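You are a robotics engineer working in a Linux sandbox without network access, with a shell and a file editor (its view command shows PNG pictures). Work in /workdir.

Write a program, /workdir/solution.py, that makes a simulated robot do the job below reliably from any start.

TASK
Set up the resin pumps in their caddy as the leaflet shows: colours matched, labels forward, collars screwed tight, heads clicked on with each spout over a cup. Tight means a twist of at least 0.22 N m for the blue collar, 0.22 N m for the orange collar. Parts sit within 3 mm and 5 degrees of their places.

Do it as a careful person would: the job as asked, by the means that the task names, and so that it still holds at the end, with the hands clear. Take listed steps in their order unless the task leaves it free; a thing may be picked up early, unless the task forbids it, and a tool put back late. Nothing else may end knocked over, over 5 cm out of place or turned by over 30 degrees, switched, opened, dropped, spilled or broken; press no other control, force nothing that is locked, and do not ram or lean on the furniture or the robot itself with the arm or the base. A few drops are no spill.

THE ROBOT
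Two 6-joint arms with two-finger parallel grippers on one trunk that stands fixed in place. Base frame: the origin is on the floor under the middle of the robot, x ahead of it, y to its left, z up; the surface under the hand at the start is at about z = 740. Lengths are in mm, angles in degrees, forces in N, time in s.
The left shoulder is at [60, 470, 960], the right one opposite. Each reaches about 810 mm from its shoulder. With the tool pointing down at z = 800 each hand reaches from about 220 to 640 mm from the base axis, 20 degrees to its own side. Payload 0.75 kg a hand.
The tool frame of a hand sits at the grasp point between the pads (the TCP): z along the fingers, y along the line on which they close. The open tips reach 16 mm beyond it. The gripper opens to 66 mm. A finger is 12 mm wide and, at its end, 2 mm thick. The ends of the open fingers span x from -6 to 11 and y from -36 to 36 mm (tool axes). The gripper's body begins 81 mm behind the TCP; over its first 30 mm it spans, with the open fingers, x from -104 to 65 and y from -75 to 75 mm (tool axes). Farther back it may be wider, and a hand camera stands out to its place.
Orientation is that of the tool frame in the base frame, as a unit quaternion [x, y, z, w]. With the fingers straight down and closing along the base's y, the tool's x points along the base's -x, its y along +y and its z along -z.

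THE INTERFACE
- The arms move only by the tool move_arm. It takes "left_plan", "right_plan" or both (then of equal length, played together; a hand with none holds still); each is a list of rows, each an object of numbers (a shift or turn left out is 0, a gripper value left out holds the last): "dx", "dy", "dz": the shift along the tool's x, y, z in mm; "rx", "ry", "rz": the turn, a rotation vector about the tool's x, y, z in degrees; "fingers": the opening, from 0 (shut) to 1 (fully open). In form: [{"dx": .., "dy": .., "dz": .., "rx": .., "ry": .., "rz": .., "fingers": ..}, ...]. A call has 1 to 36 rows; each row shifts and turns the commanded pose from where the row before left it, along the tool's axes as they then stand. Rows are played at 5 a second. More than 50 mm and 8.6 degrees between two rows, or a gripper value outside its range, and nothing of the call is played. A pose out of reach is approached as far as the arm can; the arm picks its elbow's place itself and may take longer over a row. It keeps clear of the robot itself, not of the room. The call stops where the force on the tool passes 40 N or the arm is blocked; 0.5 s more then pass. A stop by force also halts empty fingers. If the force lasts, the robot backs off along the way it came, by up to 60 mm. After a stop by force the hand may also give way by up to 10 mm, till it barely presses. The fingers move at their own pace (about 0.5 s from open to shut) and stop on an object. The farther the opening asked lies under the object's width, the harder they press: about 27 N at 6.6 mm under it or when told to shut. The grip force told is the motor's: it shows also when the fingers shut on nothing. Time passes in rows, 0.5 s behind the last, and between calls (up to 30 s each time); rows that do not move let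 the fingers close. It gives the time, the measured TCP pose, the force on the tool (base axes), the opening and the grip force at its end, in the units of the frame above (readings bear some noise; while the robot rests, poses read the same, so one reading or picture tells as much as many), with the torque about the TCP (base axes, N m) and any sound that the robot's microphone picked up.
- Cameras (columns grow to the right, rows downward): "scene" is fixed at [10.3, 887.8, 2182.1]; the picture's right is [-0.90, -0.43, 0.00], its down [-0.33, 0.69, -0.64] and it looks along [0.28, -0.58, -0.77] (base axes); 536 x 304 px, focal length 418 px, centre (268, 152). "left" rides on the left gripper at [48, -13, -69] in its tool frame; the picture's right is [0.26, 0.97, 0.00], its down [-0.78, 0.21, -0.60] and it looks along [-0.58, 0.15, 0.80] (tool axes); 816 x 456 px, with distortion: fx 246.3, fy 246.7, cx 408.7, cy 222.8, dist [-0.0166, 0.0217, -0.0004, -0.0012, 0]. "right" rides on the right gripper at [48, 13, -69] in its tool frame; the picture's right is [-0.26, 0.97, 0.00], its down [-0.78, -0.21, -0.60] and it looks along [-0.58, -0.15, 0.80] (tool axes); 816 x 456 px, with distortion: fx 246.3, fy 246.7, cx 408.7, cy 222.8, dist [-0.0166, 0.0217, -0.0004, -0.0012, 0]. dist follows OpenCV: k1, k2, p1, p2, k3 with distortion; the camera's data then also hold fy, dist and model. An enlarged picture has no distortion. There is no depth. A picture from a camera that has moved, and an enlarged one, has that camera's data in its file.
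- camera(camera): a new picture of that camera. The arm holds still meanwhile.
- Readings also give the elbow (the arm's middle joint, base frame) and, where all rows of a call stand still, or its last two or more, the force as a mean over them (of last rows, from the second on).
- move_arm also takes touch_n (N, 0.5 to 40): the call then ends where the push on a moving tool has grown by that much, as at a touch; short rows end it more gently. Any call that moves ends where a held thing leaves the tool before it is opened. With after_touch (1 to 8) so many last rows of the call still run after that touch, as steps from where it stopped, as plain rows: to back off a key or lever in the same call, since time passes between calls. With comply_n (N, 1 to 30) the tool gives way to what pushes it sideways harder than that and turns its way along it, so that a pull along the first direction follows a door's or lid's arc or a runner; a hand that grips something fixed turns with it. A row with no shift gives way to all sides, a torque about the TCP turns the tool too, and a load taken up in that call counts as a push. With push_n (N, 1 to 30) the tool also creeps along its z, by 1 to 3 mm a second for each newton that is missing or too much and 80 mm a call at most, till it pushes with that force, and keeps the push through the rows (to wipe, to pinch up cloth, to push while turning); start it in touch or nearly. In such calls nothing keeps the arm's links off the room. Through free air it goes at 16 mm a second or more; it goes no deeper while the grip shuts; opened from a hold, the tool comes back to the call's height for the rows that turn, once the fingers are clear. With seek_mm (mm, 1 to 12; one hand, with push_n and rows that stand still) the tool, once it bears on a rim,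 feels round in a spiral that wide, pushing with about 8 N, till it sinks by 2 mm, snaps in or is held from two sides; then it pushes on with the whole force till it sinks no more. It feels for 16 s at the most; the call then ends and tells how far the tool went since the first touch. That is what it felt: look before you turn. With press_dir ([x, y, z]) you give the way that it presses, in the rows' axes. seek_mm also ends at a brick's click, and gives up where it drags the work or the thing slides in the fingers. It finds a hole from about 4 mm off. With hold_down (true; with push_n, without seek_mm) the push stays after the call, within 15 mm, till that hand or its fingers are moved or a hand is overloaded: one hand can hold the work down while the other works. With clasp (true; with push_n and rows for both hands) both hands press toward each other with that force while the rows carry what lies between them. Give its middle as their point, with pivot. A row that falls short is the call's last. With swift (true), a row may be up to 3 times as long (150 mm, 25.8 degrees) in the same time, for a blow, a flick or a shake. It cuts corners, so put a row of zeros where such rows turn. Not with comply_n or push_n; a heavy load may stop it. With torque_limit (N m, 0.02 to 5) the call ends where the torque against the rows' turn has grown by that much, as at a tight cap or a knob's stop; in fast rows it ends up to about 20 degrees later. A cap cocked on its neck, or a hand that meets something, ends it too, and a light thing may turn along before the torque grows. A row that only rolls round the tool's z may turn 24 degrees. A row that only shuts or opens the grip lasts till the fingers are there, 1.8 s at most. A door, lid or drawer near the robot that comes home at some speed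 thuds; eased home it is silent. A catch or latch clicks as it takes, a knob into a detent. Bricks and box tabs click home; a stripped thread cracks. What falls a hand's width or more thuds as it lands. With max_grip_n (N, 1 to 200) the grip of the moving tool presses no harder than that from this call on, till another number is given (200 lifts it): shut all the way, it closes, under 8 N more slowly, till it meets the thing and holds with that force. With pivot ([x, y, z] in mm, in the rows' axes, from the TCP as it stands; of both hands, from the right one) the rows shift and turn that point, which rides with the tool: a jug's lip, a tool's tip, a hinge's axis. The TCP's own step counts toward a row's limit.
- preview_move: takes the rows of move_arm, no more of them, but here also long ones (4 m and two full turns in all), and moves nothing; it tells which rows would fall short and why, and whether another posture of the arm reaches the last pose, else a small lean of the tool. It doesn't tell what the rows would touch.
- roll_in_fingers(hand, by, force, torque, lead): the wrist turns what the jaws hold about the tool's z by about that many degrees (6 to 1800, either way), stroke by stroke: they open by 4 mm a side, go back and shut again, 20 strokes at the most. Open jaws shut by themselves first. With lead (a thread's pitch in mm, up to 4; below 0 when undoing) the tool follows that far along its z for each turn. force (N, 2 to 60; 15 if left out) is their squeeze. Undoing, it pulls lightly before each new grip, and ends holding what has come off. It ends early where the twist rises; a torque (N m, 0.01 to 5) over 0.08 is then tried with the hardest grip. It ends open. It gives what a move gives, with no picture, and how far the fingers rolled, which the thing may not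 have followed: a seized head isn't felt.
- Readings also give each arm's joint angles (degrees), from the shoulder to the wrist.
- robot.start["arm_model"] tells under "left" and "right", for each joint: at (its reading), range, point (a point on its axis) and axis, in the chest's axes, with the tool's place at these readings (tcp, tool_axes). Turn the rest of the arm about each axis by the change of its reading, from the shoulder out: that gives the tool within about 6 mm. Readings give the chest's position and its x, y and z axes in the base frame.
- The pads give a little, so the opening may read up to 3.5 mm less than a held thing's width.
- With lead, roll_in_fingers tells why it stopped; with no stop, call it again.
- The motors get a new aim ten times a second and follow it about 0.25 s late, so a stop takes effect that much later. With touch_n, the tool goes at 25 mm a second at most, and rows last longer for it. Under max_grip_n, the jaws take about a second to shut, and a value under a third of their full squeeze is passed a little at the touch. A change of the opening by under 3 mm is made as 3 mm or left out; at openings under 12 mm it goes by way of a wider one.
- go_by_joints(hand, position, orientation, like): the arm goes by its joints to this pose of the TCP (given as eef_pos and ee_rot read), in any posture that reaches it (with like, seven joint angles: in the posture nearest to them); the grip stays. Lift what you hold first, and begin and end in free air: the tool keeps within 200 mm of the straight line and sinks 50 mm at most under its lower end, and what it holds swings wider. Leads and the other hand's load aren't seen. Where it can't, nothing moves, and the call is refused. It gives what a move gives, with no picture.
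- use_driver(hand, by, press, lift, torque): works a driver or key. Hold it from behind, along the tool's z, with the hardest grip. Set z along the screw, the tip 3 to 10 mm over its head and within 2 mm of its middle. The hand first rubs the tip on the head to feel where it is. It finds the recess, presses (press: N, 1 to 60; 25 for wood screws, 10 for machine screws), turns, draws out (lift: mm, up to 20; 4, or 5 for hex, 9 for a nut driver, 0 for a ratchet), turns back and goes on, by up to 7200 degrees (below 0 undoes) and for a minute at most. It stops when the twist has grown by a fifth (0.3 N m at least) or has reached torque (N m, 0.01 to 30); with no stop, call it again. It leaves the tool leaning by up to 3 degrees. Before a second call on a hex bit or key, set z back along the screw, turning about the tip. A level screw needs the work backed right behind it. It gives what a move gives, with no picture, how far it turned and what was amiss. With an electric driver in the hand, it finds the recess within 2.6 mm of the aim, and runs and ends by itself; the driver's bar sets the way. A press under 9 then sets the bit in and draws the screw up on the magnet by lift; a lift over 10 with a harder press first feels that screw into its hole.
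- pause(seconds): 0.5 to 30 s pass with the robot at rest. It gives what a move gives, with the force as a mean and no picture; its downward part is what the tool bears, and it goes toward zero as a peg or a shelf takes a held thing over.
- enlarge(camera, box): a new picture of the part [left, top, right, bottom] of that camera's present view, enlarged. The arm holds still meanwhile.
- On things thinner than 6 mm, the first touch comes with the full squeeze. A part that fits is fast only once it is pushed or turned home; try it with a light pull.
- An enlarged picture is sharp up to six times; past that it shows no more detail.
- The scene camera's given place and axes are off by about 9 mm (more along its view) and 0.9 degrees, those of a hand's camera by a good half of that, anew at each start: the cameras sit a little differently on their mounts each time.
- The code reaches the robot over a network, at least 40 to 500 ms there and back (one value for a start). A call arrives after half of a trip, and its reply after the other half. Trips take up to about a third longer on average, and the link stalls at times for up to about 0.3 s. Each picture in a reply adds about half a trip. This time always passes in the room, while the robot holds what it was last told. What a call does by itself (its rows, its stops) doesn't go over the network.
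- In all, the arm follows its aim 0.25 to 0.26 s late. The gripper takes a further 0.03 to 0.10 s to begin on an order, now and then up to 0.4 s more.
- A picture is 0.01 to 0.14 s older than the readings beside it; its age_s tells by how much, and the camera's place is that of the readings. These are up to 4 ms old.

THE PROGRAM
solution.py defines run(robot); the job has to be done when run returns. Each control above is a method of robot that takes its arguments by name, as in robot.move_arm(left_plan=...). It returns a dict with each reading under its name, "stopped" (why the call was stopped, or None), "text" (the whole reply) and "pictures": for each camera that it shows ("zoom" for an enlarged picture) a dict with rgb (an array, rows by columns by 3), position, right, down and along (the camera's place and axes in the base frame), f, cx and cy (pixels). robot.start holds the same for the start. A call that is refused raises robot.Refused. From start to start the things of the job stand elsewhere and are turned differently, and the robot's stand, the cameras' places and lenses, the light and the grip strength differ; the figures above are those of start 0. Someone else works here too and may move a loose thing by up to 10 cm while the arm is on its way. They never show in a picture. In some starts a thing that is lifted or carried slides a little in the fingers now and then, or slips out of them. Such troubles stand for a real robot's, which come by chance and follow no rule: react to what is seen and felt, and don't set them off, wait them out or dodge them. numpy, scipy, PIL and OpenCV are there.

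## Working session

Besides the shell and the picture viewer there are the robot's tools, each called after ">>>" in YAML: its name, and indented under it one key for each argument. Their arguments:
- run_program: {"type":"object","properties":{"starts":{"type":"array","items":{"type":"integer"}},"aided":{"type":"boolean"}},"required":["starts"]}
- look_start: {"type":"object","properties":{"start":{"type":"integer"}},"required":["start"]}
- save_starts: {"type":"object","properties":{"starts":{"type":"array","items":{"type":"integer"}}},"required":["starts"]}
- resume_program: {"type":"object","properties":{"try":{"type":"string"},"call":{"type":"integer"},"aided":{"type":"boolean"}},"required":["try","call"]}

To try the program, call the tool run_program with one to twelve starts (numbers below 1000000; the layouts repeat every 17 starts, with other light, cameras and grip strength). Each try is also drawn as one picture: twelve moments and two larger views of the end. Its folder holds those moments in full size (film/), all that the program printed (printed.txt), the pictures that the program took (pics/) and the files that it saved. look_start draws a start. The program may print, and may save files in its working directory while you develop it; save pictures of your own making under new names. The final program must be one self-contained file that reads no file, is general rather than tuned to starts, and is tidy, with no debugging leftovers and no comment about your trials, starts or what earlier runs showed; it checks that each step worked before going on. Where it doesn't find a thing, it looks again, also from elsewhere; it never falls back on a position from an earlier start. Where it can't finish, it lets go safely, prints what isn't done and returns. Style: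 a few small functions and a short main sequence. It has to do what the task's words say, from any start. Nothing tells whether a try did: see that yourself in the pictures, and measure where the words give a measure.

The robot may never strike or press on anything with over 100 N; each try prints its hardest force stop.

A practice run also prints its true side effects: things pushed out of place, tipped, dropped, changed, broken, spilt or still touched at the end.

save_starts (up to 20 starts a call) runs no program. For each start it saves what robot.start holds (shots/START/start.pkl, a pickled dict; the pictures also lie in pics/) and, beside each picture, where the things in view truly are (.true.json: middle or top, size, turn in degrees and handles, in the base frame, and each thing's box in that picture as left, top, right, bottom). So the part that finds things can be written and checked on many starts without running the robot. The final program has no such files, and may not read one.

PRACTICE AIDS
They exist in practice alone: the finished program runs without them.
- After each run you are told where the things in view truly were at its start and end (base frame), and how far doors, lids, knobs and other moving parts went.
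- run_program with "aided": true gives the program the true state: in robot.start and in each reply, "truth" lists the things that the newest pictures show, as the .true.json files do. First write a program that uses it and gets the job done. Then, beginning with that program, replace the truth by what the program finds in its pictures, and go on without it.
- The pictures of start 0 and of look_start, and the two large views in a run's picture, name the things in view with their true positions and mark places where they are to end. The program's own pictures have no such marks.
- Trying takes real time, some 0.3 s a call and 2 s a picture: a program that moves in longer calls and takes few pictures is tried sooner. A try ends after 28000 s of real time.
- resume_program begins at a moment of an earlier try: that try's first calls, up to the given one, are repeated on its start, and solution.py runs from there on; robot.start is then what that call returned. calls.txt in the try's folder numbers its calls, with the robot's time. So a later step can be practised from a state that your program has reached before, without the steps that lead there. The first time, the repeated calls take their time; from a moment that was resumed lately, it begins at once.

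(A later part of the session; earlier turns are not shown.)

```bash
cd /workdir && cat src/d_vision.py src/e_find.py
```

```text
# ---------------------------------------------------------------- pictures

# Weights on the logarithms of red, green and blue that grow towards the inside of each colour.
EDGE_WEIGHTS = {"blue": (-1, 0, 1), "orange": (1.6, -1.6, 0), "yellow": (-0.5, 1.5, -1), "wood": (1, 0, -1),
                "white": (0.25, 0.25, 0.25), "dark": (-0.25, -0.25, -0.25), "hole": (-0.25, -0.25, -0.25),
                "finger": (-0.25, -0.25, -0.25)}
GOOD_FIT = 0.55


def ramp(value, low, high):
    return np.clip((value - low) / (high - low), 0, 1)


class Picture:
    """A pinhole picture from a hand camera, kept as logarithms less those of the table's grey."""

    def __init__(self, arm, logs, f, centre, turned=np.eye(4)):
        self.arm, self.logs, self.f, self.centre, self.turned = arm, logs, f, np.array(centre), turned
        self.size = np.array(logs.shape[1::-1])

    def pose(self):
        return self.arm.camera.pose() @ self.turned

    def eye(self):
        return self.pose()[:3, 3]

    def pixels(self, points):
        local = carry(inv(self.pose()), points)
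        return local[:, :2] / np.maximum(local[:, 2:], 5) * self.f + self.centre

    def rays(self, pixels):
        return unit(np.c_[(pixels - self.centre) / self.f, np.ones(len(pixels))]) @ self.pose()[:3, :3].T

    def holds(self, pixels):
        return np.all((pixels > 3) & (pixels < self.size - 4), axis=-1)

    def grid(self, step=1):
        return np.stack(np.meshgrid(*(np.arange(0, n, step) + 0.5 for n in self.size)), -1)

    def sample(self, pixels):
        x, y = np.moveaxis(pixels - 0.5, -1, 0).astype(np.float32)
        return cv2.remap(self.logs, x, y, cv2.INTER_LINEAR, borderMode=cv2.BORDER_REPLICATE)

    def towards(self, spot, pitch, size):
        """A small picture aimed at a spot, with this many mm a pixel there, and where it is valid."""
        local = carry(inv(self.pose()), spot)[0]
        view = Picture(self.arm, np.zeros((size, size)), norm(local) / pitch, (size / 2, size / 2), aligning(UP, local))
        pixels = self.pixels(self.eye() + 100 * view.rays(view.grid(0.5).reshape(-1, 2) - 0.25))
        pixels = pixels.reshape(2 * size, 2 * size, 2)
        view.logs = cv2.resize(self.sample(pixels), (size, size), interpolation=cv2.INTER_AREA)
        return view, self.holds(pixels[::2, ::2])


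def share(logs, colour):
    """How surely pixels show this colour, from 0 to 1."""
    red, yellow, light = logs[..., 0] - logs[..., 1], logs[..., 1] - logs[..., 2], logs.mean(-1)
    dull = ramp(np.abs(red) + np.abs(yellow), 0.42, 0.3)
    if colour == "blue":
        return ramp(-red - yellow, 0.25, 0.45)
    if colour == "orange":
        return ramp(red, 0.43, 0.6)
    if colour == "yellow":
        return ramp(yellow - 2 * red, 0.3, 0.55)
    if colour == "wood":
        return ramp(red + yellow, 0.27, 0.4) * ramp(red, 0.6, 0.45) * ramp(red, 0.08, 0.16)
    if colour == "dark":
        return dull * ramp(light, -0.45, -0.75)
    if colour == "cream":
        return dull * ramp(yellow, 0.03, 0.09) * ramp(light, -1.3, -0.9)
    return dull * ramp(light, -0.5, -0.2)


def logarithms(rgb):
    return np.log(cv2.GaussianBlur(rgb.astype(np.float32), (0, 0), 0.8) + 10)


def table_grey(picture):
    """The commonest dull and light colour over the work area."""
    pixels = picture.grid(4)
    spots = on_level(picture.eye(), picture.rays(pixels.reshape(-1, 2)), TABLE)
    logs = cv2.blur(picture.sample(pixels), (3, 3)).reshape(-1, 3)[in_work_area(spots)]
    logs = logs[(np.ptp(logs, axis=1) < 0.33) & (logs.mean(1) > np.percentile(logs.mean(1), 90) - 0.6)]
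    tints = np.diff(logs)
    tree = cKDTree(tints)
    commonest = tints[tree.query_ball_point(tints, 0.025, return_length=True).argmax()]
    return np.median(logs[tree.query_ball_point(commonest, 0.04)], axis=0)


def on_level(origin, rays, height):
    return origin + rays * (height - origin[2]) / np.minimum(rays[:, 2:], -1e-3)


def in_work_area(points):
    return np.all((points[..., :2] > WORK_AREA[0]) & (points[..., :2] < WORK_AREA[1]), axis=-1)


def photograph(arm, points):
    """An enlarged picture from this hand's camera that takes in these points, as far as it can."""
    view = world.robot.start["pictures"][arm.name]
    whole = Picture(arm, view["rgb"], view["f"], (view["cx"], view["cy"]))
    pixels = whole.pixels(points).clip(0, whole.size)
    zoom = np.clip(((np.ptp(pixels, axis=0) + 16) / whole.size).max(), 1 / 6, 1)
    corner = ((pixels.min(0) + pixels.max(0) - zoom * whole.size) / 2).clip(0, (1 - zoom) * whole.size)
    frame = np.r_[corner, corner + zoom * whole.size].round().astype(int).tolist()
    data = world.robot.enlarge(camera=arm.name, box=frame)["pictures"]["zoom"]
    place = shift(*data["position"])
    place[:3, :3] = Rotation.from_matrix(np.c_[data["right"], data["down"], data["along"]]).as_matrix()
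    arm.note_pose(place @ inv(arm.mount))
    picture = Picture(arm, logarithms(data["rgb"]), data["f"], (data["cx"], data["cy"]))
    if arm.grey is None:
        arm.grey = table_grey(picture)
    picture.logs -= arm.grey
    return picture


def cast(origin, rays, bodies):
    """For each ray: how far it is to the first piece of the (thing, pose) pairs, and that piece's colour."""
    depth, colour = np.full(len(rays), np.inf), np.full(len(rays), "", "U6")
    for thing, T in bodies:
        start, ways = carry(inv(T), origin)[0], rays @ T[:3, :3]
        near = np.flatnonzero(passes(start, ways, thing))
        for piece in thing.pieces if len(near) else ():
            chosen = near[passes(start, ways[near], piece)]
            slope = ways[chosen] @ piece.planes[:, :3].T + 1e-12
            meet = -(piece.planes[:, :3] @ start + piece.planes[:, 3]) / slope
            enter, leave = np.where(slope < 0, meet, 0).max(1), np.where(slope > 0, meet, np.inf).min(1)
            hit = (enter < leave) & (enter > 0) & (enter < depth[chosen])
            depth[chosen[hit]], colour[chosen[hit]] = enter[hit], piece.colour
    return depth, colour


def passes(start, ways, body):
    """Which rays go through the ball around a thing or piece."""
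    offset = body.centre - start
    return np.maximum(ways @ offset, 0) ** 2 > offset @ offset - body.radius ** 2


def posed(things):
    return [(thing, thing.pose()) for thing in things]


# ---------------------------------------------------------------- fitting a model to edges

def outline(picture, thing, T):
    """Samples along the outline of each piece: points of the thing, pixels, normals and colours."""
    hulls = []
    for piece in thing.pieces:
        pixels = picture.pixels(carry(T, piece.corners))
        ring = cv2.convexHull(pixels.astype(np.float32), returnPoints=False)[:, 0]
        edges = pixels[np.roll(ring, -1)] - pixels[ring]
        if piece.colour != "robot":
            hulls.append((piece, ring, edges, np.r_[0, np.cumsum(norm(edges, axis=1) + 1e-9)]))
    step = max(3, sum(hull[3][-1] for hull in hulls) / 700)
    points, normals, colours = [], [], []
    for piece, ring, edges, way in hulls:
        index, part = np.divmod(np.interp(np.arange(step / 2, way[-1], step), way, np.arange(len(way))), 1)
        index, part = index.astype(int), part[:, None]
        points.append(piece.corners[ring[index]] * (1 - part) + piece.corners[np.roll(ring, -1)[index]] * part)
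        normals.append(unit(edges[index, ::-1] * (1, -1)))
        colours += [piece.colour] * len(index)
    points = np.vstack(points)
    return points, picture.pixels(carry(T, points)), np.vstack(normals), np.array(colours)


def visible_outline(picture, thing, T, others):
    """The samples that show as an edge, the colours beyond them, and their share of all such samples."""
    points, pixels, normals, colours = outline(picture, thing, T)
    eye, distance = picture.eye(), norm(carry(T, points) - picture.eye(), axis=1)
    inward, outward = picture.rays(pixels - 1.2 * normals), picture.rays(pixels + 2.5 * normals)
    (inner, inside), (outer, beyond) = cast(eye, inward, [(thing, T)]), cast(eye, outward, [(thing, T)])
    edge = (inside == colours) & (beyond != colours) & (beyond != "robot") & (outer > distance - 1.5)
    shown = edge & picture.holds(pixels)
    for offset in (-5, 0, 5):
        chosen = np.flatnonzero(shown)
        depth, colour = cast(eye, picture.rays(pixels[chosen] + offset * normals[chosen]), others)
        alike = (colour == colours[chosen]) & (depth < outer[chosen]) & (offset > 0)
        shown[chosen[alike | (depth < np.minimum(distance, inner)[chosen] - 2)]] = False
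    return points[shown], pixels[shown], normals[shown], colours[shown], beyond[shown], shown.sum() / max(edge.sum(), 1)


def nearest_edges(picture, pixels, normals, colours, beyond, reach):
    """Along each normal: how far off the best edge of the right kind lies, and how strong it is."""
    offsets = np.arange(-reach - 2, reach + 2.1, 0.5)
    profile = picture.sample(pixels[:, None] + offsets[:, None] * normals[:, None])
    offsets, drop = offsets[3:-3], profile[:, :-6] - profile[:, 6:]
    inner, outer = (np.array([EDGE_WEIGHTS.get(c, (0, 0, 0)) for c in names]) for names in (colours, beyond))
    score = np.einsum("ntc,nc->nt", drop, inner)
    holes, plain = colours == "hole", ~inner.any(1)
    score[holes] = np.maximum(score, -np.einsum("ntc,nc->nt", drop, outer))[holes]
    score[plain] = (np.abs(drop.mean(2)) + 2 * np.abs(drop[..., 0] - drop[..., 2]))[plain]
    best = (score * np.exp(-0.5 * (offsets / reach) ** 2)).argmax(1)
    slope = norm(np.exp(profile[:, :-6]) - np.exp(profile[:, 6:]), axis=2) + 1e-9
    slope *= np.abs(offsets - offsets[best, None]) <= 1.6
    weight = np.maximum(slope - 0.6 * slope.max(1, keepdims=True), 0)
    return weight @ offsets / weight.sum(1), score[np.arange(len(best)), best]


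def edge_slopes(picture, T, points, normals):
    """How far each sample moves along its normal with a twist of the thing."""
    relative = inv(picture.pose()) @ T
    local = carry(relative, points)
    by_shift = np.c_[normals, -(normals * local[:, :2]).sum(1) / local[:, 2]] * picture.f / local[:, 2:]
    by_shift = by_shift @ relative[:3, :3]
    return np.c_[by_shift, np.radians(np.cross(points, by_shift))]


class Fit:
    """A thing's pose as the edges of one picture give it, starting from a guess with that covariance."""

    def __init__(self, picture, thing, guess, covariance):
        self.picture, self.thing, self.T = picture, thing, guess
        others, prior = posed(world.solids(thing)), inv(covariance + np.diag(spread(0.01, 0.01)))
        depth = max(carry(inv(picture.pose()) @ guess, thing.centre)[0, 2], 30)
        blur, reach = max(0.7, 0.25 * picture.f / depth), None
        for _ in range(8):
            points, pixels, normals, *colours, self.seen = visible_outline(picture, thing, self.T, others)
            if len(points) < 20:
                self.quality = self.contrast = self.seen = 0.0
                return
            if reach is None:
                J = edge_slopes(picture, self.T, points, normals)
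                reach = np.clip(2.5 * np.sqrt(((J @ covariance) * J).sum(1).mean()), 4 * blur, 36)
            offset, strength = nearest_edges(picture, pixels, normals, *colours, reach)
            edges, trust = pixels + offset[:, None] * normals, ramp(strength, 0.03, 0.15)
            for step in range(4):
                misfit = ((picture.pixels(carry(self.T, points)) - edges) * normals).sum(1)
                J, scale = edge_slopes(picture, self.T, points, normals), max(blur, reach / (1.5 + step))
                weight = trust / (1 + (misfit / scale) ** 2) ** 2 * min(1, 40 / len(points)) / scale ** 2
                pull = (J.T * weight) @ misfit + prior @ untwist(inv(guess) @ self.T)
                change = -np.linalg.solve((J.T * weight) @ J + prior, pull)
                self.T = self.T @ twist(change)
            misfit = misfit + J @ change
            if reach <= 3 * blur:
                break
            reach = max(3 * blur, reach * 0.62)
        close = 1 / (1 + (misfit / (1.5 * blur)) ** 4)
        self.quality, self.contrast = np.mean(trust * close), np.mean(strength * close)
        Q, self.slopes = np.linalg.qr(J * np.sqrt(weight)[:, None])
        self.misfit, self.relative = Q.T @ (misfit * np.sqrt(weight)), inv(picture.pose()) @ self.T
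        self.noise = np.eye(6) + self.slopes @ np.diag(spread(0.15, 0.1) ** 2) @ self.slopes.T

    def residual(self):
        change = untwist(inv(self.picture.pose() @ self.relative) @ self.thing.pose())
        return self.misfit + self.slopes @ change, self.slopes @ relative_jacobian(self.picture, self.thing)

    def surprise(self):
        """How badly the fit agrees with what is believed: about 6 if it does."""
        misfit, H = self.residual()
        return misfit @ np.linalg.solve(H @ world.covariance @ H.T + self.noise, misfit)


def relative_jacobian(picture, thing):
    return adjoint(inv(thing.pose())) @ (thing.jacobian() - picture.arm.camera.jacobian())


def fit_expected(picture, thing, slack=1.0):
    H = relative_jacobian(picture, thing)
    return Fit(picture, thing, thing.pose(), H @ world.covariance @ H.T + np.diag(spread(slack, slack) ** 2))


def track(picture, thing):
    """Refines what is believed by a thing that shows where it is expected; tells whether it does."""
    fit = fit_expected(picture, thing, 0.5)
    if fit.quality < GOOD_FIT + 0.25 * ramp(fit.seen, 0.3, 0.05) or fit.surprise() > 40:
        return False
    world.fuse(fit.residual, fit.noise)
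    return True


# ---------------------------------------------------------------- finding things

# For each kind: the turn about its z after which it looks the same (0 if round),
# and the ways in which it may lie, as turns about its y and x.
SYMMETRY = {"caddy": 360, "rack": 360, "board": 180,
            "bottle": 90, "pump": 0, "collar": 0, "head": 360, "cup": 0}
LIES = {"bottle": [(0, 0), (90, 0), (62, 0)], "cup": [(0, 0), (83, 0), (180, 0)], "pump": [(95, 0)],
        "collar": [(0, 0), (22, 0), (180, 0), (90, 0)], "head": [(9, 0), (0, 180), (0, 95), (0, -95)]}
FLAT = np.array([25, 25, 0.3, 0.05, 0.05, 10])


def shows(thing):
    """The colours by which a thing is recognised, the most telling first."""
    colours = [piece.colour for piece in thing.pieces if piece.colour not in ("hole", "tube")]
    return sorted(set(colours), key=lambda colour: (colour in ("dark", "white"), colours.index(colour)))


def evidence(picture, valid, thing, distance, step=1):
    """For each pixel and colour of the thing: 1 for it, -1 against it, 0 if other things tell."""
    pixels = picture.grid(step)
    logs, others = picture.sample(pixels), posed(world.solids(thing))
    depth, colour = (a.reshape(pixels.shape[:2]) for a in cast(picture.eye(), picture.rays(pixels.reshape(-1, 2)), others))
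    blind = ~valid | (depth < distance) | np.isin(colour, ("paper", "finger", "robot"))
    coloured = sum(share(logs, other) for other in ("blue", "orange", "yellow")) > 0.4
    layers = []
    for wanted in shows(thing):
        taken = np.isin(colour, (wanted, "cream") if wanted in (*COLOURS, "wood") else wanted)
        hidden = blind | coloured & (wanted in ("cream", "wood"))
        mute = cv2.dilate(np.uint8(taken), np.ones((5, 5))) | cv2.dilate(np.uint8(hidden), np.ones((3, 3)))
        layers.append((2 * share(logs, wanted) - 1) * (mute == 0))
    return np.float32(np.dstack(layers))


def likely_spots(picture, thing, near=None):
    """Places on the table where the thing's colour shows and nothing known explains it."""
    pixels, eye = picture.grid(4), picture.eye()
    level = TABLE + min(thing.centre[2], 40)
    spots = on_level(eye, picture.rays(pixels.reshape(-1, 2)), level).reshape(*pixels.shape[:2], 3)
    distance = norm(spots - eye, axis=2)
    wanted = in_work_area(spots) & (distance < 800)
    if near is not None:
        wanted &= norm(spots - near, axis=2) < 110 + thing.radius
    votes = evidence(picture, wanted, thing, distance - 60, 4)[..., 0]
    chosen = cv2.medianBlur(votes, 3) > 0.2
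    spots, areas, found = spots[chosen], (4 * distance[chosen] / picture.f) ** 2, []
    while len(found) < 6 and areas.sum() > 0:
        trials = spots[areas > 0][::np.count_nonzero(areas) // 150 + 1]
        weights = areas * (norm(trials[:, None] - spots, axis=2) < thing.radius)
        weights = weights[weights.sum(1).argmax()]
        if weights.sum() < min(0.1 * thing.radius ** 2, 300):
            break
        found.append(weights @ spots / weights.sum())
        areas = areas * (norm(spots - found[-1], axis=1) > 0.9 * thing.radius)
    return found


def stencil(view, thing, T):
    """The thing's colours in this view with a rim of opposite sign, cut to size, and the cut's corner."""
    colours, canvas = shows(thing), np.zeros(view.size[::-1], np.uint8)
    ends = np.cumsum([len(piece.corners) for piece in thing.pieces])
    pixels = np.split(np.int32(16 * (view.pixels(carry(T, thing.corners)) - 0.5).clip(-500, 500)), ends[:-1])
    eye = carry(inv(T), view.eye())[0]
    for piece, corners in zip(thing.pieces, pixels):
        if piece.colour in colours:
            cv2.fillConvexPoly(canvas, cv2.convexHull(corners), colours.index(piece.colour) + 1, shift=4)
        elif piece.colour == "hole" and thing.kind != "head" and (eye[2] - piece.centre[2]) * (piece.centre[2] - 1) > 0:
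            cv2.fillConvexPoly(canvas, cv2.convexHull(corners), 9, shift=4)
    x, y, width, height = cv2.boundingRect(cv2.dilate(canvas, np.ones((7, 7))))
    canvas, layers, weights = canvas[y:y + height, x:x + width], [], []
    for index in range(len(colours)):
        inside = np.uint8(canvas == index + 1)
        rim = cv2.dilate(inside, np.ones((7, 7))) * (canvas != index + 1) * (canvas != 9)
        layers.append(inside / max(inside.sum(), 1) * 0.6 - rim / max(rim.sum(), 1) * 0.4)
        weights.append(np.sqrt(inside.sum() + 1))
    return np.float32(np.dstack(layers) * weights / sum(weights)), (x, y)


def lies(thing):
    """The thing turned every way in which it may lie about its most telling part, and that part's height."""
    telling = np.vstack([piece.corners for piece in thing.pieces if piece.colour == shows(thing)[0]])
    for number, (pitch, roll) in enumerate(LIES.get(thing.kind, [(0, 0)])):
        R = turn("y", pitch) @ turn("x", roll) @ shift(*-ball_around(telling)[0])
        period = 360 if pitch % 180 else SYMMETRY[thing.kind]
        for yaw in range(0, period or 1, 30 if thing.kind == "collar" else 10):
            yield number, turn("z", yaw) @ R, TABLE + 4 * (thing.kind in LIES) - carry(R, thing.corners)[:, 2].min()


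def guesses(picture, thing, spot):
    """For each way of lying, the poses near a spot that match the colours best: (score, pose)."""
    view, valid = picture.towards(spot, thing.radius / 26, 104)
    eye = view.eye()
    votes, found = evidence(view, valid, thing, norm(spot - eye) - min(thing.radius, 30)), []
    for number, R, height in lies(thing):
        middle = on_level(eye, unit(spot - eye)[None], height)
        kernel, corner = stencil(view, thing, shift(*middle[0]) @ R)
        _, score, _, place = cv2.minMaxLoc(cv2.matchTemplate(votes, kernel, cv2.TM_CCORR))
        middle = on_level(eye, view.rays(view.centre + [np.subtract(place, corner)]), height)
        found.append((score, number, shift(*middle[0]) @ R))
    best = []
    for score, number, T in sorted(found, key=lambda guess: -guess[0]):
        rivals = [other for _, kind, other in best if kind == number]
        if len(rivals) < 2 and all(abs(wrap(yaw_of(T @ inv(other)))) > 35 for other in rivals):
            best.append((score, number, T))
    return [(score, T) for score, _, T in best]


def match(picture, thing, T):
    """How well the colours agree with this pose, from -1 to 1, and how much of it they can tell."""
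    middle = carry(T, thing.centre)[0]
    view, valid = picture.towards(middle, thing.radius / 36, 96)
    votes = evidence(view, valid, thing, norm(middle - view.eye()) - min(thing.radius, 30))
    kernel, (x, y) = stencil(view, thing, T)
    votes = votes[y:y + kernel.shape[0], x:x + kernel.shape[1]]
    told = (np.abs(kernel) * (votes != 0)).sum()
    return (kernel * votes).sum() / (told + 0.05), told


def discover(picture, thing, near=None):
    """The best fit of the thing anywhere in the picture, or near a point; None if none is convincing."""
    found = [guess for spot in likely_spots(picture, thing, near) for guess in guesses(picture, thing, spot)]
    found.sort(key=lambda guess: -guess[0])
    size = thing.radius / 12
    doubt = np.diag(spread(2 + size, 7 if thing.kind in LIES else 3) ** 2)
    best, most = None, 0.6
    for score, T in found[:6]:
        if score > max(0.25, found[0][0] - 0.25):
            fit = Fit(picture, thing, Fit(picture, thing, T, doubt).T, doubt / 2)
            agreement, told = match(picture, thing, fit.T)
            fit.merit = fit.quality * np.sqrt(max(agreement, 0)) * min(1, 0.3 + fit.seen, 0.3 + told)
            if fit.merit > most and fit.quality > GOOD_FIT and plausible(thing, fit.T):
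                best, most = fit, fit.merit
    return best


def plausible(thing, T):
    """Whether a thing at T would rest on the table or something low, as far as heights are known."""
    return abs(carry(T, thing.corners)[:, 2].min() - TABLE - 5) < 30


def likeness(thing, T, wanted):
    """Of the poses that look the same as T, the one turned most like wanted."""
    relative, period = inv(T) @ wanted, SYMMETRY[thing.kind]
    angle = np.degrees(np.arctan2(relative[1, 0] - relative[0, 1], relative[0, 0] + relative[1, 1]))
    return T @ turn("z", period * round(angle / period) if period else angle)


def adopt(fit):
    """Believes a discovered fit: as a refinement if it agrees with what was believed, else afresh."""
    picture, thing = fit.picture, fit.thing
    if thing.known:
        again = Fit(picture, thing, likeness(thing, fit.T, thing.pose()), np.diag(spread(1, 1) ** 2))
        if again.quality > GOOD_FIT and again.surprise() < 40:
            return world.fuse(again.residual, again.noise)
    if thing.kind in LIES:
        thing.put(fit.T, spread(15, 15))
    else:
        thing.put(shift(*fit.T[:2, 3], TABLE) @ turn("z", yaw_of(fit.T)), FLAT)
    thing.labels[:] = 0
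    world.fuse(fit.residual, fit.noise)


def busyness(picture):
    """Where a picture shows edges that no known thing explains: from -0.5 to 0.5, and 0 where it cannot tell."""
    steps = sum(np.abs(cv2.Sobel(picture.logs, -1, *order)).max(2) for order in ((1, 0), (0, 1)))
    pixels = picture.grid(4)
    hit = cast(picture.eye(), picture.rays(pixels.reshape(-1, 2)), posed(world.solids()))[1] != ""
    hit = cv2.dilate(np.uint8(hit).reshape(pixels.shape[:2]), np.ones((3, 3)))
    return np.pad(((ramp(steps, 0.08, 0.3) - 0.5) * (1 - cv2.resize(hit, tuple(picture.size))))[1:-1, 1:-1], 1)


def place_leaflet(leaflet, picture):
    """Stands the leaflet where its face shows print, its border an edge and its surroundings neither."""
    across, up = combos(np.linspace(-16, 16, 33) / 14, np.linspace(-12, 12, 25) / 10)
    corner, top, side = leaflet.corners[[0, 2, 4]]
    points = corner + np.outer(across + 1, side - corner) / 2 + np.outer(up + 1, top - corner) / 2
    out = np.maximum(np.abs(across), np.abs(up)).round(2)
    weights = np.select([out > 1, out == 1], [-1.2, 2.0], 0.3)
    busy, draw = busyness(picture), np.random.default_rng(0)
    trials = draw.uniform((650, -300, -125), (980, 200, -55), (3000, 3))
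    for blur in (6, 4, 2.5, 1.5, 0.8):
        places = carry(shift(*trials.T[:2], TABLE) @ turn("z", trials[:, 2]), points).reshape(-1, 3)
        x, y = picture.pixels(places).clip(0, picture.size - 1).astype(int).T
        score = cv2.GaussianBlur(busy, (0, 0), blur)[y, x].reshape(len(trials), -1) @ weights
        best = trials[np.argsort(-score)[:60]]
        trials = np.repeat(best, 20, 0) + draw.normal(size=(1200, 3)) * (2, 2, 0.5) * blur
    if score.max() > 60:
        leaflet.put(shift(*best[0, :2], TABLE) @ turn("z", best[0, 2]), np.zeros(6))
```

```bash
cd /workdir && cat src/f_plan.py src/g_look.py
```

```text
# ---------------------------------------------------------------- reach and clearance

@functools.cache
def hand_balls(side, opening):
    """Balls (x, y, z, radius) that cover a hand; the fingertips may come closer to things than the rest."""
    balls = []
    for piece in hand_pieces(side, opening):
        gap, radius = (7, -2) if piece.colour == "finger" else (24, 8)
        balls += [(*point, radius) for point in piece.skin(gap)]
    return np.array(balls)


class Room:
    """What one arm has to keep clear of, leaving out the things named."""

    def __init__(self, arm, *without):
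        self.arm = arm
        things = world.solids(arm.hand, arm.held, *without)
        clouds = [carry(thing.pose(), thing.cloud) for thing in things] + [np.zeros((1, 3))]
        if arm.other().hand in things:
            forearm = lathe([(30, 0), (30, FOREARM + 30)], "robot", FLANGE, 8).skin(20)
            clouds.append(carry(arm.other().links(arm.other().joints())[2], forearm))
        self.tree = cKDTree(np.vstack(clouds), balanced_tree=False, compact_nodes=False)
        surveyed = all(thing.known for thing in world.all("rack", "bottle"))
        self.floor = TABLE if surveyed else TABLE + 165

    def gaps(self, points, radii=0.0, limit=40.0):
        """The least clearance, up to limit, of each stack of balls."""
        near = self.tree.query(points, distance_upper_bound=limit + np.max(radii))[0]
        x, y, z = np.moveaxis(points, -1, 0)
        fixed = np.minimum(np.minimum(z - self.floor, 720 - np.abs(y)), np.maximum(x - STAND_FRONT, z - STAND_TOP))
        return np.minimum((np.minimum(near, fixed) - radii).min(-1), limit)

    def clearance(self, q, opening, load=None, limit=40.0):
        """The clearance of the arm, and of a load given as points in the tool frame, at each q."""
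        links, balls = self.arm.links(q), hand_balls(self.arm.side, round(opening))
        if load is not None:
            balls = np.vstack([balls, np.c_[load, np.ones(len(load))]])
        forearm = carry(links[2], np.linspace((0, 0, 0), (FOREARM, 0, 0), 7))
        return np.minimum(self.gaps(carry(links[-1], balls[:, :3]), balls[:, 3], limit), self.gaps(forearm, 45, limit))


def load_points(thing, in_hand):
    return carry(in_hand, thing.cloud[::len(thing.cloud) // 150 + 1]) if thing else None


def strain(q):
    """How awkward a posture is for fine work: 0 at ease, infinite where it will not do."""
    room = np.minimum(q - JOINT_LIMITS[0], JOINT_LIMITS[1] - q).min(-1)
    bend = np.abs(q[..., 4])
    cost = ramp(room, 25, 0) * 2 + ramp(bend, 35, 12) * 2 + ramp(q[..., 2], 55, 22) * 2 + ramp(np.abs(q[..., 3]), 60, 170)
    return np.where((room > 0) & (bend > 12) & (q[..., 2] > 22), cost, np.inf)


def travel(a, b):
    return norm((a - b) * (1, 1, 1, 0.7, 0.7, 0.5), axis=-1)


def postures(arm, *stages):
    """For stacks of poses that follow each other closely: the best joint angles of each, and their strain."""
    q = np.array([[arm.inverse(T, bend) for T in stages] for bend in (1, -1)])
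    cost = strain(q).max(1)
    cost[np.abs(np.diff(q, axis=1)).max((1, 3), initial=0) > 60] = np.inf
    best, each = cost.argmin(0), np.arange(cost.shape[1])
    return np.swapaxes(q[best, :, each], 0, 1), cost[best, each]


def joint_path(stops):
    """Joint angles along straight lines through the stops; while the wrist is almost straight, only its bend changes."""
    corners, bend = [stops[0]], np.eye(6)[4]
    for a, b in zip(stops, stops[1:]):
        if a[4] * b[4] < 0 or min(abs(a[4]), abs(b[4])) < 10:
            before, after = np.maximum(np.abs([a[4], b[4]]) - 10, 1e-6)
            middle = a + (b - a) * before / (before + after)
            corners += [middle + bend * (np.clip(end[4], -10, 10) - middle[4]) for end in (a, b)]
        corners.append(b)
    return np.vstack([np.linspace(a, b, int(travel(a, b) / 1.5) + 2)[1:] for a, b in zip(corners, corners[1:])])


def route(arm, goal, opening):
    """Joint angles that lead clear of everything to goal, rising on the way where that is needed."""
    start, room = arm.joints(), Room(arm)
    load = load_points(arm.held, arm.held and arm.held.local)
    ends = room.clearance(np.array([start, goal]), opening, load, 25)
    raised = [np.array([0, -lift, 0.3 * lift, 0, 0, 0]) for lift in (0, 6, 14, 26, 42)]
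    vias = sorted(([start + a, goal + b] for a in raised for b in raised),
                  key=lambda via: travel(via[0], start) + travel(via[1], goal))
    scatter = np.random.default_rng(0).normal(size=(150, 2, 6)) * (14, 14, 18, 25, 25, 25)
    vias += list(np.array([start, goal]) + raised[2] + scatter)
    for margin, via in itertools.product((22, 10), vias):
        path = joint_path(np.vstack([start, np.clip(via, *JOINT_LIMITS), goal]))
        need = np.minimum(np.minimum(ends[0] + travel(path, start) - 4, ends[1] + travel(path, goal) - 4), margin)
        if all(np.all(room.clearance(path[k::5], opening, load, 25) >= need[k::5]) for k in range(min(5, len(path)))):
            return path
    raise Trouble(f"no clear way for the {arm.name} arm")


def go(arm, goal, opening=None):
    """Moves to these joint angles; the fingers keep their grip, or take this opening on the way."""
    for _ in range(3):
        path = route(arm, goal, max(arm.opening, opening or 0))
        stopped = follow(arm, path, *((28, 6.5) if arm.held else (40, 8.2)), opening=opening)
        if stopped:
            raise Trouble(f"the {arm.name} arm was stopped: {stopped}")
        if travel(arm.joints(), goal) < 12:
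            return
    raise Trouble(f"the {arm.name} arm did not get there")


def park(arm):
    goal = arm.inverse(shift(270, 480 * arm.side, 1000) @ turn("y", 180), 1)
    if travel(arm.joints(), goal) > 10:
        go(arm, goal)


def viewpoint(arm, target, distance, slant=30, unlike=(), thing=None):
    """A posture that shows target from about this distance and slant, unlike the directions named."""
    heading, tilt, roll, far = combos(range(0, 360, 20), (3, 18, 32, 46, 60, 72), range(0, 360, 30), (1, 1.3, 1.7, 2.3))
    sight = shift(*target) @ turn("z", heading) @ turn("y", 180 - tilt) @ turn("z", roll) @ shift(z=-distance * far)
    (q,), cost = postures(arm, sight @ turn("x", -22) @ inv(arm.camera.local))
    cost = cost / 2 + np.abs(tilt - slant) / 15 + (far - 1) * 3 + travel(q, arm.joints()) / 70
    for direction in unlike:
        cost += 4 * ramp(angle_between(sight[:, :3, 2], direction), 50, 0)
    room, load = Room(arm), load_points(arm.held, arm.held and arm.held.local)
    marks = thing.marks(30) if thing else np.array([target])
    others = posed(world.solids(thing, arm.held, arm.hand))
    order = [k for k in np.argsort(cost) if np.isfinite(cost[k])][:400]
    best, least = None, np.inf
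    for k in order:
        if cost[k] < least and room.clearance(q[k], FULL_OPENING, load) > 25:
            eye = sight[k, :3, 3]
            hidden = np.mean(cast(eye, unit(marks - eye), others)[0] < norm(marks - eye, axis=1) - 8)
            if cost[k] + 6 * hidden < least:
                best, least = k, cost[k] + 6 * hidden
    if best is None:
        raise Trouble(f"the {arm.name} camera cannot get a view")
    return q[best]


# ---------------------------------------------------------------- looking

SEARCH_SPOTS = [(540, -70), (480, -330), (500, 160), (440, -480), (630, 200), (610, -400), (400, 280),
                (330, -80), (300, -320), (300, 150), (640, -200), (560, 380), (300, -520), (580, -560)]


def nearer_arm(point):
    return min(world.arms, key=lambda arm: norm(arm.shoulder - point))


def make_way(arm):
    """Takes the other arm aside, unless it holds something."""
    if not arm.other().held:
        park(arm.other())


def find_fingers(arm):
    """Learns how the camera sits on its mount from where the fingers show."""
    picture = photograph(arm, carry(arm.pose(), combos((-25, 25), (-55, 55), (-25, 25)).T))
    starts = arm.pose() @ shift(*combos(*[(-7, 0, 7)] * 3))
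    fit = max((Fit(picture, arm.hand, T, np.diag(spread(3, 0.4) ** 2)) for T in starts), key=lambda fit: fit.contrast)
    if fit.quality > 0.7:
        world.fuse(fit.residual, fit.noise)
    return fit.quality > 0.7


def read_label(picture, bottle):
    """Counts, for each face that shows, the points that are blue, orange or blank."""
    x, z = combos(np.linspace(-19, 19, 7), np.linspace(34, 85, 9))
    eye, others = picture.eye(), posed(world.solids(bottle))
    for face in range(4):
        T = bottle.pose() @ turn("z", 90 * face)
        points = carry(T, np.c_[x, np.full(len(x), -28), z])
        pixels, rays = picture.pixels(points), unit(points - eye)
        shown = picture.holds(pixels) & (rays @ T[:3, 1] > 0.2) & (cast(eye, rays, others)[0] > norm(points - eye, axis=1))
        votes = [share(picture.sample(pixels[None])[0], colour)[shown].sum() for colour in COLOURS]
        bottle.labels[face] += votes + [shown.sum() - sum(votes)]


def confirm(picture, thing):
    """Tells whether a thing shows where it is believed to be, and learns what the picture tells of it."""
    found = track(picture, thing)
    if found and thing.kind == "bottle":
        read_label(picture, thing)
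    return found


def refit(picture, thing):
    """Finds a thing that has slid or tipped a little from where it is believed to be."""
    about_middle = thing.pose() @ shift(*thing.centre)
    changes = np.vstack([np.zeros(6), np.diag(spread(7, 20)), -np.diag(spread(7, 20))])
    starts = [about_middle @ twist(change) @ shift(*-thing.centre) for change in changes]
    fit = max((Fit(picture, thing, T, np.diag(spread(4, 7) ** 2)) for T in starts), key=lambda fit: fit.quality)
    if fit.quality < GOOD_FIT + 0.12 or match(picture, thing, fit.T)[0] < 0.3:
        return False
    thing.put(fit.T, spread(6, 8), thing.parent)
    world.fuse(fit.residual, fit.noise)
    return True


def recognise(arm, thing):
    """Looks at a thing from where the arm stands, and round about if it has moved; tells whether it was found."""
    picture = photograph(arm, thing.marks(100, 12))
    if confirm(picture, thing) or thing.kind in LIES and refit(picture, thing):
        return True
    fit = discover(photograph(arm, thing.marks(100, 110)), thing, thing.middle())
    if fit:
        adopt(fit)
    return bool(fit) and confirm(photograph(arm, thing.marks(100, 12)), thing)


def view(arm, thing, slant=30, unlike=()):
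    """Brings the camera to where it sees the thing, and gives the direction of view."""
    make_way(arm)
    go(arm, viewpoint(arm, thing.middle(), 130 + thing.radius, slant, unlike, thing), FULL_OPENING)
    return thing.middle() - arm.camera.pose()[:3, 3]


def scan(arm, spot, things, slant):
    """Looks over the table round a spot for these things; gives places where their colours show unexplained."""
    make_way(arm)
    go(arm, viewpoint(arm, spot, 330, slant), FULL_OPENING)
    picture = photograph(arm, spot + combos((-150, 150), (-150, 150), (0, 90)).T)
    for thing in world.all("caddy", "rack", "board"):
        if thing.known:
            track(picture, thing)
    for thing in things:
        fit = not thing.known and discover(picture, thing)
        if fit:
            adopt(fit)
            confirm(picture, thing)
    return [lead for thing in things if not thing.known for lead in likely_spots(picture, thing)[:1]]


def search(*things, near=None, count=40):
    """Looks over the table, from one place after another and closer at what may be them, till these things are found."""
    spots = [np.array([*spot, TABLE + 10]) for spot in SEARCH_SPOTS]
    if near is not None:
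        spots = sorted(spots + [np.r_[near[:2], TABLE + 10]], key=lambda spot: norm(spot - near))
    agenda, followed = [(spot, slant) for slant in (15, 45) for spot in spots], []
    for _ in range(count):
        if agenda and not all(thing.known for thing in things):
            spot, slant = agenda.pop(0)
            with contextlib.suppress(Trouble):
                for lead in scan(nearer_arm(spot), spot, things, slant):
                    tried = sum(norm(lead - other) < 70 for other in followed)
                    if tried < 2:
                        followed.append(lead)
                        agenda.insert(1 + 3 * tried, (lead, 20 + 25 * tried))
    missing = [str(thing) for thing in things if not thing.known]
    if missing:
        raise Trouble("cannot find the " + ", ".join(missing))


def locate(thing, views=2, arm=None):
    """Makes sure where a thing is by seeing it from several sides; searches for it if it is gone."""
    last = thing.middle() if thing.middle()[2] > TABLE else None
    for _ in range(3):
        search(thing, near=last)
        last = thing.middle()
        looker, directions, found = arm or nearer_arm(thing.middle()), [], 0
        for slant in (15, 45, 35, 25, 50)[:views + 2]:
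            directions.append(view(looker, thing, slant, directions))
            found += recognise(looker, thing)
            if found == views:
                return
        if found:
            return
        thing.known = False
    raise Trouble(f"cannot make out the {thing}")


def find_leaflet(arm, leaflet):
    for y in (-60, 60, -180):
        if not leaflet.known:
            spot = np.array([660, y, TABLE + 10])
            go(arm, viewpoint(arm, spot, 470, 50), FULL_OPENING)
            place_leaflet(leaflet, photograph(arm, spot + combos((-150, 350), (-400, 400), (0, 300)).T))


def survey():
    """Finds everything on the table, and learns the errors of both arms from the caddy."""
    caddy, rack, (left, right) = world.one("caddy"), world.one("rack"), world.arms
    for arm in world.arms:
        park(arm)
        for y in (350, 250, 150):
            if find_fingers(arm):
                break
            go(arm, viewpoint(arm, np.array([300, y * arm.side, TABLE]), 330, 10))
    for arm in (right, left):
        locate(caddy, 4, arm)
    locate(rack, 1)
    rack.shape(rack_pieces())
    for pump in world.all("pump"):
        pump.put(rack.pose() @ shift(*RACK_HOLE[pump.colour]), spread(1.5, 1.5))
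    make_way(right)
    find_leaflet(right, world.one("leaflet"))
    loose = world.all("bottle", "collar", "head", "cup")
    search(*loose)
    with contextlib.suppress(Trouble):
        search(world.one("board"), near=world.all("bottle")[0].middle(), count=5)
    for thing in sorted(loose, key=lambda thing: thing.middle()[1]):
        locate(thing, 1)
```

```bash
cd /workdir && cat src/h_grip.py
```

```text
# ---------------------------------------------------------------- choosing grips

# Where each kind may be pinched: height on its axis, width, step between the headings that suit, and a cost.
GRIP_SITES = {"bottle": [(119, 27.4, 15, 0.0), (80, 56, 90, 1.0), (55, 56, 90, 1.0)],
              "pump": [(9, 14, 15, 0.0), (27, 8, 15, 0.3)],
              "collar": [(10, 35.7, 15, 0.0)],
              "head": [(19, 26, 15, 0.0), (4, 17, 15, 0.5)],
              "cup": [(31, 35, 15, 0.0), (16, 32, 15, 0.5)]}
SQUEEZE = {"caddy": 200, "bottle": 200, "pump": 200, "collar": 200, "head": 200, "cup": 8}
HEADINGS = np.arange(0, 360, 15)
BACK_OFF = 45.0


def opening_for(width):
    return min(width + 20, FULL_OPENING)


def depth_inside(pieces, points):
    """How deep the deepest of the points lies in the pieces; below 0 if all are outside."""
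    return max(-(points @ piece.planes[:, :3].T + piece.planes[:, 3]).max(1).min() for piece in pieces)


class Grips:
    """Tool poses in a thing's frame, by heading about its axis and by kind of grip, with widths and costs."""

    def __init__(self, poses, widths, costs=0.0, headings=HEADINGS):
        self.poses = turn("z", headings)[:, None] @ poses
        self.widths, self.costs = np.array(widths), costs + np.zeros(self.poses.shape[:2])

    def one(self, grip):
        return self.poses[grip], self.widths[grip[1]]


@functools.cache
def grips_on(thing):
    """The grips in which the fingers touch nothing of the thing but the place they pinch."""
    kinds = [(*site, lean, short) for site in GRIP_SITES[thing.kind] for lean in range(-180, 180, 10) for short in (0, 5, 10)]
    height, width, step, cost, lean, short = np.transpose(kinds)
    grips = Grips(shift(z=height) @ turn("y", 180 + lean) @ shift(z=-short), width, cost + (short / 10) ** 2)
    hands = {width: hand_pieces(1, width + 5) + hand_pieces(-1, width + 5)[4:5] for width in set(width)}
    period = (SYMMETRY[thing.kind] or 15) // 15
    for heading, kind in itertools.product(range(period), range(len(kinds))):
        if HEADINGS[heading] % step[kind] or depth_inside(hands[width[kind]], carry(inv(grips.poses[heading, kind]), thing.cloud)) > -1.6:
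            grips.costs[heading::period, kind] = np.inf
    return grips


class Options:
    """What it costs one arm to take a thing at pose T, or to leave it there, with each of the grips."""

    def __init__(self, arm, thing, T, rise, grips=None):
        self.arm, self.T, self.grips, self.room = arm, T, grips or grips_on(thing), Room(arm, thing, arm.other().hand)
        self.costs, self.checked = self.grips.costs.copy(), set()
        self.q, usable = np.zeros((3, *self.costs.shape, 6)), np.isfinite(self.costs)
        tool = T @ self.grips.poses[usable]
        self.q[:, usable], cost = postures(arm, tool @ shift(z=-BACK_OFF), tool, shift(z=rise) @ tool)
        self.costs[usable] += cost

    def check(self, grip):
        """Adds to a grip's cost for want of clearance; tells whether that was done before."""
        if grip in self.checked:
            return True
        self.checked.add(grip)
        back, at, up = self.q[:, grip[0], grip[1]]
        opening = opening_for(self.grips.widths[grip[1]])
        gap = self.room.clearance(at, opening, limit=16)
        if gap > 4:
            gap = min(gap, self.room.clearance(np.array([back, (back + at) / 2, (at + up) / 2, up]), opening, limit=16).min())
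        self.costs[grip] += 3 * ramp(gap, 16, 4) ** 2 if gap > 4 else np.inf
        return False

    def ranked(self):
        """The usable grips, the cheapest first."""
        given = np.zeros(self.costs.shape)
        while np.isfinite((self.costs + given).min()):
            grip = np.unravel_index((self.costs + given).argmin(), given.shape)
            if self.check(grip):
                given[grip] = np.inf
                yield grip


def best_pair(take, leave, extra):
    """The cheapest grip for both taking and leaving a thing, given the extra cost of each heading it may end in."""
    turns = np.flatnonzero(np.isfinite(extra))
    ahead = (turns[:, None] + np.arange(len(HEADINGS))) % len(HEADINGS)
    while len(turns):
        totals = take.costs + leave.costs[ahead] + extra[turns, None, None]
        index, heading, kind = np.unravel_index(totals.argmin(), totals.shape)
        if not np.isfinite(totals.min()):
            break
        if take.check((heading, kind)) and leave.check((ahead[index, heading], kind)):
            return totals.min(), (heading, kind)
    return np.inf, None


@functools.cache
def swept_hand(side, width):
    """The pieces of a hand as it closes on this width, and points on them."""
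    pairs = zip(hand_pieces(side, width), hand_pieces(side, opening_for(width)))
    pieces = [Piece(np.vstack([shut.corners, wide.corners]), shut.colour) for shut, wide in pairs]
    return pieces, np.vstack([piece.skin(4 if piece.colour == "finger" else 16) for piece in pieces])


def hand_gap(giver, first, second):
    """How far apart two hands stay that hold one thing; each grip is a pose and a width."""
    pieces, points = swept_hand(giver.side, first[1])[0], swept_hand(-giver.side, second[1])[1]
    points = carry(inv(first[0]) @ second[0], points)
    fingers = [piece for piece in pieces if piece.colour == "finger"]
    return min(-depth_inside(fingers, points), -depth_inside([p for p in pieces if p not in fingers], points) - 6)


def best_handover(take, leave, extra):
    """The cheapest pair of grips for one hand to take a thing and the other to leave it: cost and both grips."""
    firsts, ends = list(itertools.islice(take.ranked(), 250)), list(itertools.islice(leave.ranked(), 250))
    seconds = {}
    for (heading, kind), turned in itertools.product(ends, np.flatnonzero(np.isfinite(extra))):
        grip = ((heading - turned) % len(HEADINGS), kind)
        seconds[grip] = min(seconds.get(grip, np.inf), leave.costs[heading, kind] + extra[turned])
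    best = (np.inf, None, None)
    if firsts and seconds:
        ways = take.grips.poses[tuple(np.transpose(firsts))][:, :3, 2], leave.grips.poses[tuple(np.transpose(list(seconds)))][:, :3, 2]
        facing = angle_between(ways[0][:, None], ways[1])
        costs = np.add.outer([take.costs[grip] for grip in firsts], list(seconds.values())) + 6 * ramp(facing, 130, 60) ** 2
        for i, j in zip(*np.unravel_index(np.argsort(costs, axis=None)[:4000], costs.shape)):
            if costs[i, j] >= best[0]:
                break
            first, second = firsts[i], list(seconds)[j]
            gap = hand_gap(take.arm, take.grips.one(first), leave.grips.one(second))
            if gap > 3 and costs[i, j] + 2 * ramp(gap, 9, 3) < best[0]:
                best = (costs[i, j] + 2 * ramp(gap, 9, 3), first, second)
    return best


# ---------------------------------------------------------------- planning a transfer

REST_SPOTS = [(245, 55), (250, 120), (330, 70), (490, -90), (260, -220), (260, 220), (270, -320), (520, -160)]
LIFT = {"bottle": 45, "pump": 135, "collar": 40, "head": 40, "cup": 30}


class Place:
    """Where a thing is to go: a pose on a base (None for the table), and the extra cost of each heading.

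    The heights are those above it at which to stop and look; below the last but 10 mm, the fit gets tight.
    """

    def __init__(self, thing, base, local, heights, extra=None):
        self.thing, self.base, self.local, self.heights, self.extra = thing, base, local, heights, extra
        if extra is None:
            self.extra = np.where((HEADINGS == 0) | (SYMMETRY[thing.kind] == 0), 0, np.inf)

    def pose(self):
        return self.base.pose() @ self.local if self.base else self.local

    def options(self):
        return [Options(arm, self.thing, self.pose(), self.heights[0]) for arm in world.arms]


def rest_places(thing, goal=None):
    """Free places where the thing can stand, each costed by the way on from there to a goal."""
    if thing.kind == "pump":
        places = [(world.one("rack"), shift(*RACK_HOLE[thing.colour]), (140, 26))]
    else:
        room, radius = Room(world.arms[0], thing, world.arms[1].hand), norm(thing.corners[:, :2], axis=1).max()
        places = [(None, shift(*spot, TABLE), (30, 10)) for spot in REST_SPOTS
                  if room.tree.query((*spot, TABLE + 10))[0] > radius + 12]
    for where in places:
        place = Place(thing, *where, np.full(len(HEADINGS), 3.0))
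        for turned in range(len(HEADINGS) if goal else 0):
            extra = np.roll(goal.extra, turned)
            place.extra[turned] += min(best_pair(*pair, extra)[0] for pair in zip(goal.options, place.options))
        yield place


def plan_transfer(thing, goal):
    """The best first leg towards a place: the options of the first hand, its grip, the second hand's grip or None, and where it ends."""
    takes = [Options(arm, thing, thing.pose(), LIFT[thing.kind]) for arm in world.arms]
    plans = [(np.inf,)]

    def carrying(place):
        for take, leave in zip(takes, place.options):
            cost, grip = best_pair(take, leave, place.extra)
            plans.append((cost, take, grip, None, place))

    def passing(place):
        for take, leave in zip(takes, place.options[::-1]):
            cost, grip, second = best_handover(take, leave, place.extra)
            plans.append((cost + 6, take, grip, second, place))

    def least():
        return min(plans, key=lambda plan: plan[0])

    if goal:
        carrying(goal)
    if least()[0] > 4.5:
        rests = [place for place in rest_places(thing, goal) if norm(place.pose()[:3, 3] - thing.pose()[:3, 3]) > 30]
        for place in rests:
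            carrying(place)
        if least()[0] > 8 and goal:
            passing(goal)
        for place in sorted(rests, key=lambda place: place.extra.min())[:3]:
            if least()[0] > 8 + place.extra.min():
                passing(place)
    if not np.isfinite(least()[0]):
        raise Trouble(f"no grip takes the {thing} to its place")
    return least()


def meeting(giver, thing, grip):
    """The postures in which one hand offers the thing and the other waits short of this grip on it."""
    turns = np.zeros((1500, 4, 4)) + np.eye(4)
    turns[:, :3, :3] = Rotation.random(len(turns), random_state=0).as_matrix()
    spots = np.random.default_rng(0).uniform((280, -70, 960), (400, 70, 1050), (len(turns), 3))
    poses, taker, back = shift(*spots.T) @ turns, giver.other(), shift(z=-BACK_OFF)
    giving, first = postures(giver, poses @ inv(thing.local), poses @ inv(thing.local) @ back)
    taking, second = postures(taker, poses @ grip @ back, poses @ grip)
    apart = (giver.links(giving[0])[3] - taker.links(taking[1])[3])[:, 1, 3] * giver.side
    cost = first + second + 4 * ramp(apart, 300, 100) + travel(giving[0], giver.joints()) / 100
    if thing.kind == "bottle":
        cost += angle_between(poses[:, :3, 2], UP) / 15
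    rooms = Room(giver, taker.hand), Room(taker, giver.hand, thing)
    for k in np.argsort(cost)[:np.isfinite(cost).sum()]:
        if (rooms[0].clearance(giving[:, k], giver.opening, load_points(thing, thing.local)).min() > 25
                and rooms[1].clearance(taking[:, k], FULL_OPENING).min() > 25):
            return giving[0, k], taking[0, k]
    raise Trouble(f"the hands cannot meet over the {thing}")
```

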